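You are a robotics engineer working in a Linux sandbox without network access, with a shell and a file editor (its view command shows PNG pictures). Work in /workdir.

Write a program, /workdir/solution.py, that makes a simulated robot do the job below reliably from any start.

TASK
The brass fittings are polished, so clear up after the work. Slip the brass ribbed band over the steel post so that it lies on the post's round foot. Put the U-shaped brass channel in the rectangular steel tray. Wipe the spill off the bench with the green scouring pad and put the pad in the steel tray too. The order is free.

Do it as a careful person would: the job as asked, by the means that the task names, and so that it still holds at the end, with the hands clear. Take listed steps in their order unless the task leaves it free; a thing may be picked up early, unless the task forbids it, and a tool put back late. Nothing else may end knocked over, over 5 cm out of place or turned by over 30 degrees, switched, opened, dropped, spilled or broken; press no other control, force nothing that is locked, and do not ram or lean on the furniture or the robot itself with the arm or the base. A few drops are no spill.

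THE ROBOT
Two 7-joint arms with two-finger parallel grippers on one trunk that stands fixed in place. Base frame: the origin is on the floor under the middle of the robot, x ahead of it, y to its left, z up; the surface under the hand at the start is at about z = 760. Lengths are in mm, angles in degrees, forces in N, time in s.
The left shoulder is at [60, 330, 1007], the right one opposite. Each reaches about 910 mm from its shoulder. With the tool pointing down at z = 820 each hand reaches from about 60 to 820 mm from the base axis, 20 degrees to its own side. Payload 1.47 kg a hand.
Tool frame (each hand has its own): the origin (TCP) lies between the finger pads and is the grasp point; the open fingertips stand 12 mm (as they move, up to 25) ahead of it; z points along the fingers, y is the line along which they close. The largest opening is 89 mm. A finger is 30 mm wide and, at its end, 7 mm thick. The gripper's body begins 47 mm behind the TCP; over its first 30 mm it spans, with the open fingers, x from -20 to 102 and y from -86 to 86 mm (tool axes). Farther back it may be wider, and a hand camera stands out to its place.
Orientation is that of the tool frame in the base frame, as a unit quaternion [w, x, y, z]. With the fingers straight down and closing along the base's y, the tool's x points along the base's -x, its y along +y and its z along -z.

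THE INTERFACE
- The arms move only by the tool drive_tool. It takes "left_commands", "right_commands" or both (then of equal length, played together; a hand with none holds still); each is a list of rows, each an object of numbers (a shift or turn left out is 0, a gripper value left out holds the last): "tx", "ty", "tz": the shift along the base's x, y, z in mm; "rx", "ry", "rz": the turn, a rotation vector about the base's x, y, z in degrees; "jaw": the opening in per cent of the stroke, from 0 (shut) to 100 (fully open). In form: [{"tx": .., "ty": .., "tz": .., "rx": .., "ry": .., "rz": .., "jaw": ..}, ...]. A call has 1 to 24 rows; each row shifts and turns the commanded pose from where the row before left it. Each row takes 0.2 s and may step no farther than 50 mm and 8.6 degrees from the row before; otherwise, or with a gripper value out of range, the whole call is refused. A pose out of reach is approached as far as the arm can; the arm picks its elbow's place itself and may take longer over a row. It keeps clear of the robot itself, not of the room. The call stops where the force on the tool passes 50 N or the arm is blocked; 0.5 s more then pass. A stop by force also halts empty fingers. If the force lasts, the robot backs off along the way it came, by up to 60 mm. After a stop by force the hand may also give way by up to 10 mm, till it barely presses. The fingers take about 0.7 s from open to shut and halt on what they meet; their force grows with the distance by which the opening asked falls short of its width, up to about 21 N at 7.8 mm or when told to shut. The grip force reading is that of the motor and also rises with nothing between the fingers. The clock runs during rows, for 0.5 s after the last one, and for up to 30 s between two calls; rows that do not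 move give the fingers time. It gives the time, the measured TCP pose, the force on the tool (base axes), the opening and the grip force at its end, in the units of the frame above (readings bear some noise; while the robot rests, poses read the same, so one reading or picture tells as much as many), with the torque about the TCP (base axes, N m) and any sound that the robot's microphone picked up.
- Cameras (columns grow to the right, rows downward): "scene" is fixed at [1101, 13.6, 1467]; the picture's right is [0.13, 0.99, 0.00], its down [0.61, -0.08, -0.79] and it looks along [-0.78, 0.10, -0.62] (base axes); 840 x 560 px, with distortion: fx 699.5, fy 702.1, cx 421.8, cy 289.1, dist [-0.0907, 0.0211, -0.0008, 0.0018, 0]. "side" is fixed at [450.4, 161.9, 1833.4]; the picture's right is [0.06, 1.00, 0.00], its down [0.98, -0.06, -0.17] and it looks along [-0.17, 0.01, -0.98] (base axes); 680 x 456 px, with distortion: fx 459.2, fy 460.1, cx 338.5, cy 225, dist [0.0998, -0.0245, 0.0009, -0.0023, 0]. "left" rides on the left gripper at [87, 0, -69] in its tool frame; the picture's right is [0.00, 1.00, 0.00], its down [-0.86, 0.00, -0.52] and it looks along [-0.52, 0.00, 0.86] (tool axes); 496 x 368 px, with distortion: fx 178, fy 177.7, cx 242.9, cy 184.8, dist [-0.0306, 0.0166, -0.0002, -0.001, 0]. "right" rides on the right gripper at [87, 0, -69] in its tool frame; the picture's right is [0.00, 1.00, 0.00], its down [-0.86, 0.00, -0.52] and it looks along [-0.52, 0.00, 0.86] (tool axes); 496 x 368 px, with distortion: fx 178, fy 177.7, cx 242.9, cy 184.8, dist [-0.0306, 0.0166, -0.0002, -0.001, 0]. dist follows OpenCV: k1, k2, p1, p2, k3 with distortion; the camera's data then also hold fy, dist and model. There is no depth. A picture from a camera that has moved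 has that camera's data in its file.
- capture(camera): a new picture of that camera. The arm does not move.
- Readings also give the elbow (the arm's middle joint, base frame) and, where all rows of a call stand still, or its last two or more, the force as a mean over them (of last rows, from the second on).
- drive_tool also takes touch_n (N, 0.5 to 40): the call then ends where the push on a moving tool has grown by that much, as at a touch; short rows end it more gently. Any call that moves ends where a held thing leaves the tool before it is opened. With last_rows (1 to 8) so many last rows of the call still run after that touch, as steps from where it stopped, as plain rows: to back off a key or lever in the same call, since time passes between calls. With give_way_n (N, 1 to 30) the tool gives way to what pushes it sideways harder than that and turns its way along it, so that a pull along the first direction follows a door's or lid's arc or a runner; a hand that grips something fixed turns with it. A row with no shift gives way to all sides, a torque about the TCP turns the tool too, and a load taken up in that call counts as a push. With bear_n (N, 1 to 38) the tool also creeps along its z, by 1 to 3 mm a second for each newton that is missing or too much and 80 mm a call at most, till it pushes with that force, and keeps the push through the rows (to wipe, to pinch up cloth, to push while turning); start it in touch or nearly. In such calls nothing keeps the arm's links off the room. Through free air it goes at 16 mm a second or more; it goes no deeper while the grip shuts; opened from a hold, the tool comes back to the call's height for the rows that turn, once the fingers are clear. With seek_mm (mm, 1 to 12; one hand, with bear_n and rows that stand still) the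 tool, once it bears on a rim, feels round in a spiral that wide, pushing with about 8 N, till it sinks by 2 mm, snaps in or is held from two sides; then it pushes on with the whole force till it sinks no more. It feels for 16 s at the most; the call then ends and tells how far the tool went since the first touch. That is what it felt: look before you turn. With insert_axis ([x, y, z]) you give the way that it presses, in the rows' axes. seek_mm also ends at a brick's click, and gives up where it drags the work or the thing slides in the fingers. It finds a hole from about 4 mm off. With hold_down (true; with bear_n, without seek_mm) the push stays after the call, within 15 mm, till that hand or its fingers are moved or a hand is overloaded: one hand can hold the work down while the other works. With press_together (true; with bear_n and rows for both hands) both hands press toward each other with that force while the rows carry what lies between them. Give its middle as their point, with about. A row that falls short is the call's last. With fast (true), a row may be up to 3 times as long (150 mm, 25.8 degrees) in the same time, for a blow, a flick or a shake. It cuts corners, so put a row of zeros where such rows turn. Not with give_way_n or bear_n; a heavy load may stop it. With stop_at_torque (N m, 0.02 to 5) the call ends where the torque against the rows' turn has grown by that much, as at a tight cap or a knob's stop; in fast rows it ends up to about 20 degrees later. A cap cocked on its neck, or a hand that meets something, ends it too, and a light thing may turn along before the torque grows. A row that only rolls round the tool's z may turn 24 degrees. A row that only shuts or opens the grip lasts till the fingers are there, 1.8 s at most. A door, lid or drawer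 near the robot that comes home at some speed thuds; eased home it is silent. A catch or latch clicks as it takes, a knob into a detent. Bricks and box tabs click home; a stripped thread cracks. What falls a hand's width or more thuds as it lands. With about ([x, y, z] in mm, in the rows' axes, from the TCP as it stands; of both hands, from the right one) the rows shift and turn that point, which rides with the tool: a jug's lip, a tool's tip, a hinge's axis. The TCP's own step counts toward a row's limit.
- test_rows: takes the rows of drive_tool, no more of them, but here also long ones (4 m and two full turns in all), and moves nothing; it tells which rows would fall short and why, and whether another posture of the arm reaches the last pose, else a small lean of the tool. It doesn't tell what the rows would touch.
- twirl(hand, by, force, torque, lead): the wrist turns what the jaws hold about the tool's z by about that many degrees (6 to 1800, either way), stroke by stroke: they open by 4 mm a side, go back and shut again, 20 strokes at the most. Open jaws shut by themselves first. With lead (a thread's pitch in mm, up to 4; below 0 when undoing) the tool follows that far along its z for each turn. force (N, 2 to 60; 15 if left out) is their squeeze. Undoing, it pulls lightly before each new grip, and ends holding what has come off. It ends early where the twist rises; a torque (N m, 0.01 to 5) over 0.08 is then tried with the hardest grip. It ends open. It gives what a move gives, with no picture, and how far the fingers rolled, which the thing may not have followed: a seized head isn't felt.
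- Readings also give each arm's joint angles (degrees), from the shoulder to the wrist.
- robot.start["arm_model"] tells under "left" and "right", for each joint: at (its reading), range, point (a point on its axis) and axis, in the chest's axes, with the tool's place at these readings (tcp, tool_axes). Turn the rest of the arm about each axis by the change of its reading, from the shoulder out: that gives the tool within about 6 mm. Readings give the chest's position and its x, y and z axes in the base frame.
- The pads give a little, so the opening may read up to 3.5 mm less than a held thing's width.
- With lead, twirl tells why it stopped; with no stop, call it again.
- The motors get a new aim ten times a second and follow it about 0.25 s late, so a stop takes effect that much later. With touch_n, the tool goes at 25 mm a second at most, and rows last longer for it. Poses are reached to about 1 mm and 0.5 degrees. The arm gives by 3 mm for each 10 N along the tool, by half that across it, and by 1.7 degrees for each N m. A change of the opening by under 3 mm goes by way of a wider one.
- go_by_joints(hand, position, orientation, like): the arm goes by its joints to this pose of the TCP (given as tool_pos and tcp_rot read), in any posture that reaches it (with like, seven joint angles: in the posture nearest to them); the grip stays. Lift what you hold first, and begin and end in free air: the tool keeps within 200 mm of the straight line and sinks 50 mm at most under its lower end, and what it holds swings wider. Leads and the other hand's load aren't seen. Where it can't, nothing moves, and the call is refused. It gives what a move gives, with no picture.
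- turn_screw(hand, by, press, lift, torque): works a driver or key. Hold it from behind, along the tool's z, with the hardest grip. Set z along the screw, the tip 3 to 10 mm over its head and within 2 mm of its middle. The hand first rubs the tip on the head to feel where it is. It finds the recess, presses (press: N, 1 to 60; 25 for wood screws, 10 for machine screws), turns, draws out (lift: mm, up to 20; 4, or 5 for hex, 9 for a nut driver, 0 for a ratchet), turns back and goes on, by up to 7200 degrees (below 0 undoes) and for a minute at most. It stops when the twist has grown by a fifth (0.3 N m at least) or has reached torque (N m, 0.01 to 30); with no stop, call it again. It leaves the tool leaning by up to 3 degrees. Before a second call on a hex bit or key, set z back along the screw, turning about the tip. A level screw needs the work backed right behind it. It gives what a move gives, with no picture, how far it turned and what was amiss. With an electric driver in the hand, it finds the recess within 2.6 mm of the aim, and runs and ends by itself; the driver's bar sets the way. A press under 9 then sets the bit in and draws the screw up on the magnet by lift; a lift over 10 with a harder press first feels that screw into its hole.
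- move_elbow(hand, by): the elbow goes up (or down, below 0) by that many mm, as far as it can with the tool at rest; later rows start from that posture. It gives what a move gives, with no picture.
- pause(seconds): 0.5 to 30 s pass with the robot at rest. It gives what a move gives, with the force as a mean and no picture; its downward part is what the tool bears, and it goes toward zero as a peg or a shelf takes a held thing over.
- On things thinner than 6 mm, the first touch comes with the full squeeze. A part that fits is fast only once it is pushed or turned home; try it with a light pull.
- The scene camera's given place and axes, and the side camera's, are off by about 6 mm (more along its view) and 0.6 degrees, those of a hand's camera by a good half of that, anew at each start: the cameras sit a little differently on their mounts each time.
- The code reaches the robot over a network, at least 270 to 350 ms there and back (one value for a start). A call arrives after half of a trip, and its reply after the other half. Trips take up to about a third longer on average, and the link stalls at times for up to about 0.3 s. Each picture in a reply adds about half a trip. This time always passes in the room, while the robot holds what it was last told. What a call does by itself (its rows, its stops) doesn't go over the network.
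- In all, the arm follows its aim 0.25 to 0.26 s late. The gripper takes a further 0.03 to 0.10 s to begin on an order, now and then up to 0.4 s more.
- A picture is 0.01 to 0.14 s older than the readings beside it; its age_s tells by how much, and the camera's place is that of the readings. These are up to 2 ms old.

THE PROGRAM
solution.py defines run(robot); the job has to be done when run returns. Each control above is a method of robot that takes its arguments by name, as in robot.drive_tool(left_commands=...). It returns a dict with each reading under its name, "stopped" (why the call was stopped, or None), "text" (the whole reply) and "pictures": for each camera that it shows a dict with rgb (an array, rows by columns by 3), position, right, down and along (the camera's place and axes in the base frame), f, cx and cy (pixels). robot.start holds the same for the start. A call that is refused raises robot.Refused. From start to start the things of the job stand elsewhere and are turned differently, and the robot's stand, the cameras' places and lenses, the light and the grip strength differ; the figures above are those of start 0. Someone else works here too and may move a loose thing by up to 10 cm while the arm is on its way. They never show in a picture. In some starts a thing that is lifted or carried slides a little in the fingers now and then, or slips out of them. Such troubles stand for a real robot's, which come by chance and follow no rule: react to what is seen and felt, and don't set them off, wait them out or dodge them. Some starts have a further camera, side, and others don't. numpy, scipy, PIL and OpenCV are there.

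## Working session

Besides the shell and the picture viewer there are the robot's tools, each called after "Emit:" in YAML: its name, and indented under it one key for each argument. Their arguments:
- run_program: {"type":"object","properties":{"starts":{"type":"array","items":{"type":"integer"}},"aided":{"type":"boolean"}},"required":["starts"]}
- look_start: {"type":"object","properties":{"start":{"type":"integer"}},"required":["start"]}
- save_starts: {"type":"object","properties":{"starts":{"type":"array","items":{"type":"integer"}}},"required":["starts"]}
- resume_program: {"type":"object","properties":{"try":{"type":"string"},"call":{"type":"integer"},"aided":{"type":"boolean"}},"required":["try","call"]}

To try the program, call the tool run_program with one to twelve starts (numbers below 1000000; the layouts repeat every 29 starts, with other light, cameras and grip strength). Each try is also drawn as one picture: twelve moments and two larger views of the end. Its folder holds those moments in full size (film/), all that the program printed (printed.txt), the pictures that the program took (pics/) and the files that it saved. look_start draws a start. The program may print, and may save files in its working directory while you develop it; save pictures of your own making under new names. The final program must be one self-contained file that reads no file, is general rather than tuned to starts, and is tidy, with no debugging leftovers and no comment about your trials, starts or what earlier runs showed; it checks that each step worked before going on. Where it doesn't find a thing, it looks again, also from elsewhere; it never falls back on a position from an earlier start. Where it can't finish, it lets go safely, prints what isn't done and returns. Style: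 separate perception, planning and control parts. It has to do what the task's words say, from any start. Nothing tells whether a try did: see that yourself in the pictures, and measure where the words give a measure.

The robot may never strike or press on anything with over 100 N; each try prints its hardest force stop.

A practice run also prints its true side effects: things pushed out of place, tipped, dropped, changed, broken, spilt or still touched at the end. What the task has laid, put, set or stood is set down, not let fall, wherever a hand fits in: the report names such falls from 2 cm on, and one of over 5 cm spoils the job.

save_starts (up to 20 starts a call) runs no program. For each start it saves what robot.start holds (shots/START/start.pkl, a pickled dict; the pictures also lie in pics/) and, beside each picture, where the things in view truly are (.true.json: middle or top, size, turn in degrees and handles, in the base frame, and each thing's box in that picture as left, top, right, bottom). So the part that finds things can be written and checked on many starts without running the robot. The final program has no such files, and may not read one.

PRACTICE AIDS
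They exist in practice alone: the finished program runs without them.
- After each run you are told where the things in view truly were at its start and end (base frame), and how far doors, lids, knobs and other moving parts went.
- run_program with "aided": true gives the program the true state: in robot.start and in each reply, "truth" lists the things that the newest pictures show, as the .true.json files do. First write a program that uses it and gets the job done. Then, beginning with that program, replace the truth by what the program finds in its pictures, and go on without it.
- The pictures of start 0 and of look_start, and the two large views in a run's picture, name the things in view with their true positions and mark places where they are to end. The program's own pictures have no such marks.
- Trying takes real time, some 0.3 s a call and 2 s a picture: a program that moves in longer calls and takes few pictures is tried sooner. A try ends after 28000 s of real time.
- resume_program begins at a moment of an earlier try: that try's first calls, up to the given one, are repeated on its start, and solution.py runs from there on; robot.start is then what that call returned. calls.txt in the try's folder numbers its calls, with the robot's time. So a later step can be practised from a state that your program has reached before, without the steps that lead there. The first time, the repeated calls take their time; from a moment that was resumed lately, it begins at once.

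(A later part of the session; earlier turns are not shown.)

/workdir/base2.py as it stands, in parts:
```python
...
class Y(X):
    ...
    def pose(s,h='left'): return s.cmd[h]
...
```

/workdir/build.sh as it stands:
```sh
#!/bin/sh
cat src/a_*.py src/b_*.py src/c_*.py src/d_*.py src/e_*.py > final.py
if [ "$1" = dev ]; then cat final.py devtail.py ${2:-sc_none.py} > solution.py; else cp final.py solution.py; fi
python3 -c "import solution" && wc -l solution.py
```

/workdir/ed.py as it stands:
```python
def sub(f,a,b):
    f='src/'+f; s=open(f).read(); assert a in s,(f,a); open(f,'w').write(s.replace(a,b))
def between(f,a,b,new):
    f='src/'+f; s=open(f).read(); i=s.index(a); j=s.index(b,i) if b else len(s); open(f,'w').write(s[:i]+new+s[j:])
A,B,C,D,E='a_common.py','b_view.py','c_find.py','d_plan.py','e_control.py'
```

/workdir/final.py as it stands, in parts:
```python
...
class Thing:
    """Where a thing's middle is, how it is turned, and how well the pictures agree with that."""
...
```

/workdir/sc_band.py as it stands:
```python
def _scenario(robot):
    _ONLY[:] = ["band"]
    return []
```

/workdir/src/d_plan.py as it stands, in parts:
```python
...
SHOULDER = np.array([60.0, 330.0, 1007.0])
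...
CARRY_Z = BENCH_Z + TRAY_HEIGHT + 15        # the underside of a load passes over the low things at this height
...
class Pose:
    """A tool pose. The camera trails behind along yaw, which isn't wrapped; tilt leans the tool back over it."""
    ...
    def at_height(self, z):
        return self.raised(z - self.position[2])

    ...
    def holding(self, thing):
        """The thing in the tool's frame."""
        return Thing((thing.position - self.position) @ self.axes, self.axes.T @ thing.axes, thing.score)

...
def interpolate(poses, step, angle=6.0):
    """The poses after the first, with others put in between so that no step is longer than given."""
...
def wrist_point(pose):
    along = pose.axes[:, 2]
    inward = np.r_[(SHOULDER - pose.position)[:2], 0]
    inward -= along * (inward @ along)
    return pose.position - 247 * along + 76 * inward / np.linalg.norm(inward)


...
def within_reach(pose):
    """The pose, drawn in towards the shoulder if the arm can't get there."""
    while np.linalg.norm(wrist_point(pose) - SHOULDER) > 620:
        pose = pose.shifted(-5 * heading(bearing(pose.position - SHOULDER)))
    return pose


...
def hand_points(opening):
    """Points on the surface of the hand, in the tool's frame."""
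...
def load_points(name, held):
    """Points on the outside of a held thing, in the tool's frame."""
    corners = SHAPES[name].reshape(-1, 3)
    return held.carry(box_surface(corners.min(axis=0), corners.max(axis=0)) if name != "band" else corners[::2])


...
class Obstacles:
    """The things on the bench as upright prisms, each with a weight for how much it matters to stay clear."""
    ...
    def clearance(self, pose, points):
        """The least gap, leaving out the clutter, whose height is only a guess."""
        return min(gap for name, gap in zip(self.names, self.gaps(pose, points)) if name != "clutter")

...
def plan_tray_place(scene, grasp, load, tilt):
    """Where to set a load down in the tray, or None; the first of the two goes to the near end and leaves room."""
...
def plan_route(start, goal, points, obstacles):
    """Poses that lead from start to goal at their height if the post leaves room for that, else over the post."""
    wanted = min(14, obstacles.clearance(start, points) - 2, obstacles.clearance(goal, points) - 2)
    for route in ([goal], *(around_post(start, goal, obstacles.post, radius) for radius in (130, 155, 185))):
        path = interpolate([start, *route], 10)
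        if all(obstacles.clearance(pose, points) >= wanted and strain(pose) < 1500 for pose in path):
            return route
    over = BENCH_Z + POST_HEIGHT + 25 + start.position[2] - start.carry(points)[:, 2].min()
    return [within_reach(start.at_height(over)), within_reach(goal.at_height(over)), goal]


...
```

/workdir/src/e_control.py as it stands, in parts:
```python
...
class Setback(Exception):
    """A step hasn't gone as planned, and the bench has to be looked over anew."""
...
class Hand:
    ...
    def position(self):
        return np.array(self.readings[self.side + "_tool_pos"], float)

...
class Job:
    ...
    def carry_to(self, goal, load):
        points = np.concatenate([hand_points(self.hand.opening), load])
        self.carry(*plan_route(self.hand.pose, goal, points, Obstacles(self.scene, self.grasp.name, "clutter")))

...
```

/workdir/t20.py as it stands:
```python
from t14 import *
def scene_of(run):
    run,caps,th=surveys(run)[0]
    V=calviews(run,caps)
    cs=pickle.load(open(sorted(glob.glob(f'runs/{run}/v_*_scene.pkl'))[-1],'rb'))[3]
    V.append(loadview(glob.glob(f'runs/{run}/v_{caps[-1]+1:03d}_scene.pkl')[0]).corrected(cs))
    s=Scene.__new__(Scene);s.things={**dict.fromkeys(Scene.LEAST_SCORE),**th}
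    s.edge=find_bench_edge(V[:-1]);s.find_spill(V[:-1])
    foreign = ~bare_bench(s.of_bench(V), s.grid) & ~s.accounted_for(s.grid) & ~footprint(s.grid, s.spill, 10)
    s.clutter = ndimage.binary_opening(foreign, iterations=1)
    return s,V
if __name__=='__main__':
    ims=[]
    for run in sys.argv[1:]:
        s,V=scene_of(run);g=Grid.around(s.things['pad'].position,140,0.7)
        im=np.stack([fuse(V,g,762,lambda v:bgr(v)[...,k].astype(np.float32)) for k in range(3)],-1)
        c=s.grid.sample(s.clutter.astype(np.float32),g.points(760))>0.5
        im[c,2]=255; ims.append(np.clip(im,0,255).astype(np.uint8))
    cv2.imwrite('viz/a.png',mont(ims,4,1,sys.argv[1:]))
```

```bash
cd /workdir && n=$(grep -n "SETBACK" runs/026_start40/log.txt | head -1 | cut -d: -f1); sed -n "$((n-12)),$((n+14))p" runs/026_start40/log.txt | cut -c1-420; grep -n "plan_threading\|plan_band\|plan_set" runs/026_start40/log.txt | cut -c1-200
```

```text
25 capture left
   refit band [539.5  -9.4 775. ] yaw 5 up 1.00 s=0.90 ERR [0.5 0.6 0. ] -57
26 t=183 drive 11 {'touch_n': 4.0}  [536.7 -12.8 791.8] F [ 0.  -0.2  0.2] op 89.1 0.0 [ 33  50  24  82 -58  82 -42] 
27 t=184 drive 2   [538.4 -11.2 790.9] F [-0.7 -0.1 -0.2] op 89.1 0.1 [ 33  50  24  82 -58  82 -42] 
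28 t=186 drive 6 {'touch_n': 4.0}  [539.3 -10.6 784.7] F [0.  0.1 0.6] op 89.1 0.1 [ 33  50  24  82 -58  81 -42] stopped in row 6 (left hand): the force on the tool changed by as much as was asked; the commanded pose now lies on the row's line
29 t=188 drive 1  [0.0] [539.  -11.6 785.3] F [-0.8  0.5  2.6] op 80.2 27.3 [ 33  50  24  82 -58  82 -42] 
30 t=190 drive 5   [538.1 -10.8 839.9] F [ 0.2 -0.2 -0.9] op 80.2 27.9 [ 33  45  25  82 -56  85 -45] 
31 t=192 drive 4   [538.1 -10.6 839.5] F [ 0.8  0.6 -1.2] op 80.2 27.6 [ 33  45  25  82 -56  85 -45] 
   plan_threading [0.1s] (Pose(([552.6,  94.2, 787.3]), yaw=-120.00000000000001, tilt=47.0), Pose(([617.6, 206.8, 968. ]), yaw=-120.00000000000001, tilt=47.0))
   plan_route [0.1s] [Pose(([539.3, -10.6, 975.7]), yaw=(-300.00000000000006), tilt=(43.0)), Pose(([617.6, 206.8, 975.7]), yaw=-120.00000000000001, tilt=47.0), Pose(([617.6, 206.8, 842.1]), yaw=-120.00000000000001, tilt=47.0)]
32 t=196 drive 24   [552.2  30.6 974.7] F [ 1.  -0.1 -0.2] op 80.2 27.4 [ 43  65  14  20 -45 127 -51] 
33 t=197 drive 19   [552.1  30.6 974.4] F [ 0.2  0.4 -0.3] op 80.2 27.7 [ 43  65  14  21 -45 126 -50] 
SETBACK the hand was stopped: it fell short
   plan_set_down [0.1s] Pose(([567.9, -11.7, 782.3]), yaw=-300.00000000000006, tilt=43.0)
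34 t=198 drive 5   [ 513.5   54.4 1005.9] F [-0.2  0.3 -1.2] op 80.2 28.0 [ 35  42  19  57 -39 118 -40] 
   plan_route [0.0s] [Pose(([ 567.9,  -11.7, 1006. ]), yaw=-300.00000000000006, tilt=43.0)]
35 t=201 drive 6   [ 566.9  -11.4 1006.9] F [ 0.2 -0.3  0.3] op 80.2 27.5 [ 36  39  22  64 -53  99 -62] 
36 t=202 drive 1  [0.0] [ 566.7  -11.4 1006.7] F [ 0.8  0.5 -0.6] op 80.2 27.6 [ 36  39  22  64 -52  99 -62] 
37 t=207 drive 24 {'touch_n': 4.0}  [568.  -11.6 886.6] F [ 0.1 -0.5 -0.7] op 80.2 27.7 [ 35  44  21  75 -54  88 -53] 
38 t=212 drive 19 {'touch_n': 4.0}  [568.6 -10.8 792. ] F [ 0.  -0.2  0.4] op 80.2 27.9 [ 34  53  21  76 -57  81 -46] 
39 t=214 drive 14 {'touch_n': 4.0}  [568.9 -11.  785.3] F [0.7 0.2 0.4] op 80.2 27.8 [ 34  54  21  76 -58  81 -46] stopped in row 7 (left hand): the force on the tool changed by as much as was asked; the commanded pose now lies on the row's line
40 t=215 drive 1  [100.0] [569.  -11.  785.3] F [ 0.3 -0.7 -1.2] op 88.8 0.0 [ 34  54  21  76 -58  81 -46] 
41 t=217 drive 6   [569.5 -11.2 991.8] F [-0.2  0.7 -0.7] op 88.8 0.0 [ 36  40  22  66 -52  98 -62] 
42 t=220 drive 8   [568.6 -11.9 992.1] F [-0.6  0.   0.1] op 88.8 0.0 [ 10  32  35  74 -18  79 -76] 
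43 t=221 drive 3   [ 568.5  -11.1 1061.2] F [ 0.5 -0.5 -0.8] op 88.8 0.0 [ 14  34  34  60 -18  91 -77] 
44 t=222 drive 1  [100.0] [ 568.4  -11.1 1061.2] F [ 0.   1.  -0.2] op 88.8 0.2 [ 14  34  34  60 -18  91 -77] 
45 t=228 go_by 0   [ 480.   520.3 1060.5] F [-0.1  0.  -0.4] op 88.8 0.0 [-17  -4  -7 106  -1  78 136] 
34:   plan_band_grasp [0.1s] Grasp(name='band', pose=Pose(([537.9, -11.7, 782.3]), yaw=-300.00000000000006, tilt=43.0), opening=89.0, width=81.0)
49:   plan_threading [0.1s] (Pose(([552.6,  94.2, 787.3]), yaw=-120.00000000000001, tilt=47.0), Pose(([617.6, 206.8, 968. ]), yaw=-120.00000000000001, tilt=47.0))
54:   plan_set_down [0.1s] Pose(([567.9, -11.7, 782.3]), yaw=-300.00000000000006, tilt=43.0)
92:   plan_band_grasp [0.1s] Grasp(name='band', pose=Pose(([568.4, -12.4, 782.3]), yaw=-300.0, tilt=43.0), opening=89.0, width=81.0)
107:   plan_threading [0.1s] (Pose(([546.3,  88.6, 787.3]), yaw=-340.0, tilt=47.0), Pose(([424.1,  44.1, 968. ]), yaw=-340.0, tilt=47.0))
```

```bash
cd /workdir && python3 - <<'E'
from ed import *
sub(D,'''    return [within_reach(start.at_height(over)), within_reach(goal.at_height(over)), goal]
''','''    high = [start.at_height(over), *interpolate([start.at_height(over), goal.at_height(over)], 50, 12)]
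    return [*map(within_reach, high), goal]
''')
E
cat > sc_e.py <<'E'
def _scenario(robot):
    # each load is refused once at its goal, which forces a set-down and a second take
    once = {"band", "channel", "pad"}
    for method, name in (("lower_band", lambda s: "band"), ("put_in_tray", lambda s: s.grasp.name)):
        def wrapped(s, *a, _f=getattr(Job, method), _name=name, _m=method):
            if _name(s) in once:
                once.discard(_name(s))
                if _m == "put_in_tray" and _name(s) == "channel":
                    s.carry_to(plan_tray_place(s.scene, s.grasp, a[1], s.hand.pose.tilt).at_height(CARRY_Z + 40), a[0])
                raise Setback("forced")
            return _f(s, *a)
        setattr(Job, method, wrapped)
    return []
E
./build.sh dev sc_band.py; grep -n " drive_tool\| go_by" runs/026_start40/calls.txt | grep go_by
```

```text
1726 solution.py
1:1 2.6 s go_by_joints
4:4 11.5 s go_by_joints
46:46 116.2 s go_by_joints
47:47 118.0 s go_by_joints
49:49 120.0 s go_by_joints
91:91 227.7 s go_by_joints
140:140 341.1 s go_by_joints
```

Emit:
resume_program:
  try: "023_start40"
  call: 46
  aided: true

```text
start 40: the program ran to its end; ended at 253 s after 60 calls; force stops 0; side effects: none; picture: runs/027_start40/film.png
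truly, at the start (base frame, mm): brass ribbed band middle [554.0, 586.0, 775.0], turned -67.0 degrees; ring post top [550.0, 90.0, 766.0], turned -90.0 degrees; brass channel middle [539.0, 213.0, 780.0], turned -65.0 degrees; steel tray middle [425.0, -147.0, 780.0], turned 55.0 degrees; scouring pad middle [670.0, 419.0, 765.0]; steel tray top [425.0, -147.0, 764.0], turned -35.0 degrees; ring post middle [550.0, 90.0, 843.0], turned -90.0 degrees; rusty plate middle [696.0, 68.0, 761.0], turned -90.0 degrees; polish tin middle [700.0, -290.0, 774.0], turned -90.0 degrees; stone chip middle [698.0, 315.0, 767.0], turned -33.0 degrees; scrap plate middle [696.0, 158.0, 761.0], turned -90.0 degrees; angle iron middle [699.0, 241.0, 777.0], turned 171.0 degrees; stone chip middle [710.0, 280.0, 768.0], turned -59.0 degrees; stone chip middle [708.0, 394.0, 763.0], turned -125.0 degrees; cement flake middle [795.0, 20.0, 762.0], turned 29.0 degrees; stone chip middle [718.0, 332.0, 764.0], turned -17.0 degrees
truly, at the end (base frame, mm): brass ribbed band middle [549.0, 88.0, 781.0], turned 23.0 degrees; ring post top [550.0, 90.0, 766.0], turned -90.0 degrees; brass channel middle [539.0, 213.0, 780.0], turned -65.0 degrees; steel tray middle [425.0, -147.0, 780.0], turned 55.0 degrees; scouring pad middle [670.0, 419.0, 765.0]; steel tray top [425.0, -147.0, 764.0], turned -35.0 degrees; stone chip middle [708.0, 394.0, 763.0], turned -125.0 degrees; stone chip middle [709.0, 458.0, 765.0], turned -161.0 degrees; stone chip middle [698.0, 315.0, 767.0], turned -33.0 degrees; stone chip middle [718.0, 332.0, 764.0], turned -17.0 degrees; stone chip middle [710.0, 280.0, 768.0], turned -59.0 degrees; stone chip middle [751.0, 358.0, 763.0], turned -40.0 degrees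; angle iron middle [699.0, 241.0, 777.0], turned 171.0 degrees; stone chip middle [765.0, 415.0, 762.0], turned -72.0 degrees; stone chip middle [745.0, 309.0, 763.0], turned 16.0 degrees; stone chip middle [767.0, 329.0, 763.0], turned -1.0 degrees
The job is done.
```

```bash
cd /workdir && grep -n "plan_threading\|plan_route" runs/027_start40/log.txt | cut -c1-200; ./build.sh dev sc_e.py
```

```text
47:   plan_threading [0.1s] (Pose(([546.2,  88.9, 787.3]), yaw=-340.0, tilt=47.0), Pose(([424.1,  44.4, 968. ]), yaw=-340.0, tilt=47.0))
48:   plan_route [0.0s] [Pose(([424.1,  44.4, 841.9]), yaw=-340.0, tilt=47.0)]
1736 solution.py
```

Emit:
run_program:
  starts: [102,103,104,105]
  aided: true

```text
start 102: the program ran to its end; ended at 604 s after 273 calls; force stops 0; side effects: none; picture: runs/028_start102/film.png
truly, at the start (base frame, mm): brass ribbed band middle [305.0, 287.0, 775.0], turned 88.0 degrees; ring post top [500.0, 90.0, 766.0], turned -90.0 degrees; brass channel middle [407.0, 489.0, 780.0], turned 32.0 degrees; steel tray middle [413.0, -159.0, 780.0], turned 100.0 degrees; scouring pad middle [620.0, 419.0, 765.0]; steel tray top [413.0, -159.0, 764.0], turned 10.0 degrees; ring post middle [500.0, 90.0, 843.0], turned -90.0 degrees; stone chip middle [659.0, 458.0, 765.0], turned -161.0 degrees; stone chip middle [617.0, 667.0, 763.0], turned 69.0 degrees; stone chip middle [658.0, 394.0, 763.0], turned -125.0 degrees; sheet offcut middle [603.0, 702.0, 761.0], turned -90.0 degrees; stone chip middle [641.0, 678.0, 764.0], turned -32.0 degrees; stone chip middle [648.0, 315.0, 767.0], turned -33.0 degrees; stone chip middle [668.0, 332.0, 764.0], turned -17.0 degrees; stone chip middle [715.0, 415.0, 762.0],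 turned -72.0 degrees; stone chip middle [642.0, 723.0, 766.0], turned -1.0 degrees
truly, at the end (base frame, mm): brass ribbed band middle [501.0, 92.0, 781.0], turned 84.0 degrees; ring post top [500.0, 90.0, 766.0], turned -90.0 degrees; brass channel middle [406.0, -100.0, 784.0], turned -81.0 degrees; steel tray middle [413.0, -159.0, 780.0], turned 100.0 degrees; scouring pad middle [416.0, -217.0, 773.0]; steel tray top [413.0, -159.0, 764.0], turned 10.0 degrees; stone chip middle [658.0, 394.0, 763.0], turned -125.0 degrees; stone chip middle [659.0, 459.0, 764.0], turned -165.0 degrees; stone chip middle [648.0, 315.0, 767.0], turned -33.0 degrees; stone chip middle [668.0, 332.0, 764.0], turned -17.0 degrees; stone chip middle [660.0, 280.0, 768.0], turned -59.0 degrees; stone chip middle [701.0, 358.0, 763.0], turned -40.0 degrees; stone chip middle [715.0, 415.0, 762.0], turned -72.0 degrees; stone chip middle [695.0, 309.0, 763.0], turned 16.0 degrees; angle iron middle [649.0, 241.0, 777.0], turned 171.0 degrees; stone chip middle [717.0, 329.0, 763.0], turned -1.0 degrees
Setback: forced
Setback: forced
Setback: forced
The job is done.

start 103: the program ran to its end; ended at 647 s after 290 calls; force stops 0; side effects: none; picture: runs/028_start103/film.png
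truly, at the start (base frame, mm): brass ribbed band middle [377.0, 577.0, 775.0], turned -160.0 degrees; ring post top [550.0, 90.0, 766.0], turned -90.0 degrees; brass channel middle [565.0, 200.0, 780.0], turned 85.0 degrees; steel tray middle [453.0, -157.0, 780.0], turned -69.0 degrees; scouring pad middle [670.0, 419.0, 765.0]; steel tray top [453.0, -157.0, 764.0], turned -159.0 degrees; ring post middle [550.0, 90.0, 843.0], turned -90.0 degrees; rusty plate middle [696.0, 68.0, 761.0], turned -90.0 degrees; scrap plate middle [696.0, 158.0, 761.0], turned -90.0 degrees; cement flake middle [795.0, 20.0, 762.0], turned 29.0 degrees; polish tin middle [700.0, -290.0, 774.0], turned -90.0 degrees; angle iron middle [699.0, 241.0, 777.0], turned 171.0 degrees
truly, at the end (base frame, mm): brass ribbed band middle [550.0, 94.0, 781.0], turned -166.0 degrees; ring post top [550.0, 90.0, 766.0], turned -90.0 degrees; brass channel middle [433.0, -97.0, 784.0], turned -69.0 degrees; steel tray middle [453.0, -157.0, 780.0], turned -69.0 degrees; scouring pad middle [483.0, -212.0, 773.0]; steel tray top [453.0, -157.0, 764.0], turned -159.0 degrees; stone chip middle [708.0, 394.0, 763.0], turned -125.0 degrees; stone chip middle [709.0, 459.0, 764.0], turned -165.0 degrees; stone chip middle [698.0, 315.0, 767.0], turned -33.0 degrees; stone chip middle [718.0, 332.0, 764.0], turned -17.0 degrees; stone chip middle [710.0, 280.0, 768.0], turned -59.0 degrees; stone chip middle [751.0, 358.0, 763.0], turned -40.0 degrees; angle iron middle [699.0, 241.0, 777.0], turned 171.0 degrees; stone chip middle [765.0, 415.0, 762.0], turned -72.0 degrees; stone chip middle [745.0, 309.0, 763.0], turned 16.0 degrees; stone chip middle [767.0, 329.0, 763.0], turned -1.0 degrees
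Setback: forced
Setback: forced
Setback: forced
The job is done.

start 104: the program ran to its end; ended at 604 s after 271 calls; force stops 0; side effects: none; picture: runs/028_start104/film.png
truly, at the start (base frame, mm): brass ribbed band middle [505.0, 634.0, 775.0], turned -173.0 degrees; ring post top [550.0, 90.0, 766.0], turned -90.0 degrees; brass channel middle [455.0, 387.0, 780.0], turned -140.0 degrees; steel tray middle [419.0, -120.0, 780.0], turned 78.0 degrees; scouring pad middle [669.0, 419.0, 765.0]; steel tray top [419.0, -120.0, 764.0], turned -12.0 degrees; ring post middle [550.0, 90.0, 843.0], turned -90.0 degrees; rusty plate middle [696.0, 68.0, 761.0], turned -90.0 degrees
truly, at the end (base frame, mm): brass ribbed band middle [549.0, 95.0, 781.0], turned 175.0 degrees; ring post top [550.0, 90.0, 766.0], turned -90.0 degrees; brass channel middle [434.0, -61.0, 784.0], turned 78.0 degrees; steel tray middle [419.0, -120.0, 780.0], turned 78.0 degrees; scouring pad middle [392.0, -173.0, 773.0]; steel tray top [419.0, -120.0, 764.0], turned -12.0 degrees; stone chip middle [708.0, 395.0, 763.0], turned -125.0 degrees; stone chip middle [709.0, 459.0, 764.0], turned -162.0 degrees; stone chip middle [698.0, 316.0, 767.0], turned -33.0 degrees; stone chip middle [718.0, 332.0, 764.0], turned -17.0 degrees; stone chip middle [710.0, 280.0, 768.0], turned -59.0 degrees; stone chip middle [751.0, 358.0, 763.0], turned -40.0 degrees; angle iron middle [699.0, 241.0, 777.0], turned 171.0 degrees; stone chip middle [765.0, 415.0, 762.0], turned -72.0 degrees; stone chip middle [745.0, 309.0, 763.0], turned 16.0 degrees; stone chip middle [767.0, 329.0, 763.0], turned -1.0 degrees
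Setback: forced
Setback: forced
Setback: forced
The job is done.

start 105: the program ran to its end; ended at 631 s after 268 calls; force stops 0; side effects: none; picture: runs/028_start105/film.png
truly, at the start (base frame, mm): brass ribbed band middle [440.0, 405.0, 775.0], turned 159.0 degrees; ring post top [550.0, 90.0, 766.0], turned -90.0 degrees; brass channel middle [550.0, 387.0, 780.0], turned 11.0 degrees; steel tray middle [477.0, -156.0, 780.0], turned 66.0 degrees; scouring pad middle [670.0, 419.0, 765.0]; steel tray top [477.0, -156.0, 764.0], turned -24.0 degrees; ring post middle [550.0, 90.0, 843.0], turned -90.0 degrees; rusty plate middle [696.0, 68.0, 761.0], turned -90.0 degrees; stone chip middle [709.0, 458.0, 765.0], turned -161.0 degrees; stone chip middle [698.0, 315.0, 767.0], turned -33.0 degrees; stone chip middle [718.0, 332.0, 764.0], turned -17.0 degrees; stone chip middle [667.0, 667.0, 763.0], turned 69.0 degrees; scrap plate middle [696.0, 158.0, 761.0], turned -90.0 degrees; stone chip middle [710.0, 280.0, 768.0], turned -59.0 degrees; stone chip middle [751.0, 358.0, 763.0], turned -40.0 degrees; sheet offcut middle [653.0, 702.0, 761.0], turned -90.0 degrees
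truly, at the end (base frame, mm): brass ribbed band middle [550.0, 91.0, 781.0], turned 155.0 degrees; ring post top [550.0, 90.0, 766.0], turned -90.0 degrees; brass channel middle [494.0, -114.0, 784.0], turned 63.0 degrees; steel tray middle [477.0, -156.0, 780.0], turned 66.0 degrees; scouring pad middle [466.0, -214.0, 771.0]; steel tray top [477.0, -156.0, 764.0], turned -24.0 degrees; stone chip middle [708.0, 394.0, 763.0], turned -125.0 degrees; stone chip middle [709.0, 459.0, 764.0], turned -165.0 degrees; stone chip middle [698.0, 315.0, 767.0], turned -33.0 degrees; stone chip middle [718.0, 332.0, 764.0], turned -17.0 degrees; stone chip middle [710.0, 280.0, 768.0], turned -59.0 degrees; stone chip middle [751.0, 358.0, 763.0], turned -40.0 degrees; angle iron middle [699.0, 241.0, 777.0], turned 171.0 degrees; stone chip middle [745.0, 309.0, 763.0], turned 16.0 degrees; stone chip middle [767.0, 329.0, 763.0], turned -1.0 degrees; stone chip middle [749.0, 277.0, 765.0], turned -80.0 degrees
Setback: the channel has slipped from the fingers
Setback: the hand has no room at the channel
Setback: forced
Setback: forced
The job is done.
```

```bash
cd /workdir && n=$(grep -n "SETBACK" runs/028_start105/log.txt | head -1 | cut -d: -f1); sed -n "$((n-10)),$((n+6))p" runs/028_start105/log.txt | cut -c1-260; grep -n "TRUTH brass channel\|SETBACK\|plan_drag\|find channel\|plan_set_down" runs/028_start105/log.txt | cut -c1-170 | head -30; python3 - <<'E'
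from t20 import *
s,V=scene_of('023_start40')
a=Pose(np.array([539.3,-10.6,839.5]),-300.,43.);b=Pose(np.array([617.6,206.8,842.1]),-120.,47.)
band=Thing(np.array([540,-9.4,832.]),np.eye(3),1)
pts=np.r_[hand_points(80),load_points('band',a.holding(band))];ob=Obstacles(s,'band','clutter')
path=interpolate([a,*plan_route(a,b,pts,ob)],25)
print(len(path),'top z',max(p.position[2] for p in path),'max wrist',max(np.linalg.norm(wrist_point(p)-SHOULDER) for p in path),'least clearance',min(ob.clearance(p,pts) for p in path))
E
```

```text
25 capture left
   refit channel [549.7 386.8 780. ] yaw 11 up 1.00 s=0.87 ERR [-0.3 -0.2  0. ] -0
26 t=81 drive 11 {'touch_n': 4.0}  [549.7 386.8 790.4] F [0.8 0.4 0.5] op 80.0 0.1 [-14  20   8 123  -4  37   7] 
27 t=83 drive 6 {'touch_n': 4.0}  [550.  386.2 781.3] F [ 0.2 -0.5  0.8] op 80.0 0.0 [-14  21   8 123  -5  36   8] 
28 t=85 drive 1  [0.0] [549.8 386.  781.6] F [0.1 0.1 0.3] op 60.0 28.0 [-14  21   8 123  -5  36   8] 
29 t=87 drive 5   [549.1 386.3 836.4] F [ 0.1 -0.4 -2.1] op 60.0 27.5 [-15  15   8 122  -3  44   6] 
30 t=88 drive 4   [549.2 386.5 836.3] F [ 1.8  0.2 -1.3] op 60.0 27.9 [-15  15   8 122  -3  44   6] 
   plan_tray_place [1.1s] Pose(([ 502.2, -100.3,  785.5]), yaw=-113.26613659670454, tilt=(0.0))
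   plan_route [0.1s] [Pose(([550. , 386.6, 836.5]), yaw=(-169.35898525930003), tilt=(0.0)), Pose(([417.8, 170.7, 836.5]), yaw=(-144.10351224051033), tilt=(0.0)), Pose(([402.3, 136.5, 836.5]), yaw=(-140.35546115388684), tilt=(0.0)), Pose(([395.4,  99.5, 836.5])
31 t=95 drive 24   [459.2 -44.3 844.3] F [-0.4 -0.4  0.3] op 1.9 24.2 [ 21  25  24 108 -13  50 111] stopped in row 24 (left hand): the held thing left the tool; the commanded pose is now the measured one
SETBACK the channel has slipped from the fingers
   plan_set_down [0.1s] Pose(([550. , 356.6, 781.5]), yaw=-169.35898525930003, tilt=0)
32 t=97 drive 1  [0.0] [459.  -44.3 844.2] F [ 0.  -0.6 -0.6] op 1.9 24.5 [ 21  25  24 108 -13  50 111] 
33 t=98 drive 11 {'touch_n': 4.0}  [459.1 -43.9 843. ] F [ 0.5 -0.4 -1.1] op 1.9 24.6 [ 21  25  24 108 -13  50 111] stopped in row 2 (left hand): the force on the tool changed by as much as was asked; the commanded pose now lies on the row's line
34 t=99 drive 1  [18.988764044943817] [459.4 -44.  843.5] F [0.7 0.3 0.2] op 16.8 0.0 [ 21  25  24 108 -13  50 111] 
35 t=101 drive 5   [459.7 -44.1 991.3] F [-0.3  0.2  0.2] op 16.8 0.0 [ 20  16  26  95  -7  71 107] 
36 t=102 drive 3   [ 459.8  -43.1 1061.8] F [0.6 1.  0.3] op 16.8 0.2 [ 21  15  26  84  -6  82 107] 
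2:      TRUTH brass channel [550.0, 387.0, 780.0] 11.0
24:   find channel [550.  386.8 780. ] yaw 11 up 1.00 s=0.97 ERR [-0.  -0.2  0. ] -0 [5.4s]
32:   find channel [550.  386.6 780. ] yaw 11 up 1.00 s=0.98 ERR [ 0.  -0.4  0. ] -0 [10.6s]
51:SETBACK the channel has slipped from the fingers
52:   plan_set_down [0.1s] Pose(([550. , 356.6, 781.5]), yaw=-169.35898525930003, tilt=0)
61:      TRUTH brass channel [479.0, -67.0, 784.0] 63.0
74:   find channel [478.5 -65.3 784. ] yaw 63 up 1.00 s=0.94 ERR [-0.5  1.7  0. ] 0 [4.3s]
82:   find channel [479.1 -65.9 784. ] yaw 63 up 1.00 s=0.95 ERR [0.1 1.1 0. ] -0 [2.7s]
86:SETBACK the hand has no room at the channel
91:   find channel [478.8 -65.8 784. ] yaw 63 up 1.00 s=0.95 ERR [-0.2  1.2  0. ] 0 [2.8s]
94:   plan_drag [0.5s] (Pose(([481.9, -77.4, 789. ]), yaw=-164.99999999999997, tilt=0.0), Pose(([ 497.4, -135.3,  789. ]), yaw=-164.99999999999997, tilt=0.0))
109:      TRUTH brass channel [494.0, -114.0, 784.0] 63.0
122:   find channel [ 493.3 -114.9  784. ] yaw 64 up 1.00 s=0.96 ERR [-0.7 -0.9  0. ] 1 [4.1s]
154:SETBACK forced
155:   plan_set_down [0.1s] Pose(([439.6, 406. , 782.3]), yaw=-80.00000000000001, tilt=43.0)
183:   find channel [ 494.  -115.1  784. ] yaw 65 up 1.00 s=0.96 ERR [ 0.  -1.1  0. ] 2 [3.9s]
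312:SETBACK forced
313:   plan_set_down [0.1s] Pose(([625.7, 429.1, 791.8]), yaw=(-102.52880382537842), tilt=(0.0))
340:   find channel [ 493.8 -114.4  784. ] yaw 65 up 1.00 s=0.96 ERR [-0.2 -0.4  0. ] 2 [7.4s]
398:   find channel [ 493.4 -114.9  784. ] yaw 65 up 1.00 s=0.96 ERR [-0.6 -0.9  0. ] 2 [7.8s]
44 top z 973.5 max wrist 620.1823303795552 least clearance 21.262499097400834
```

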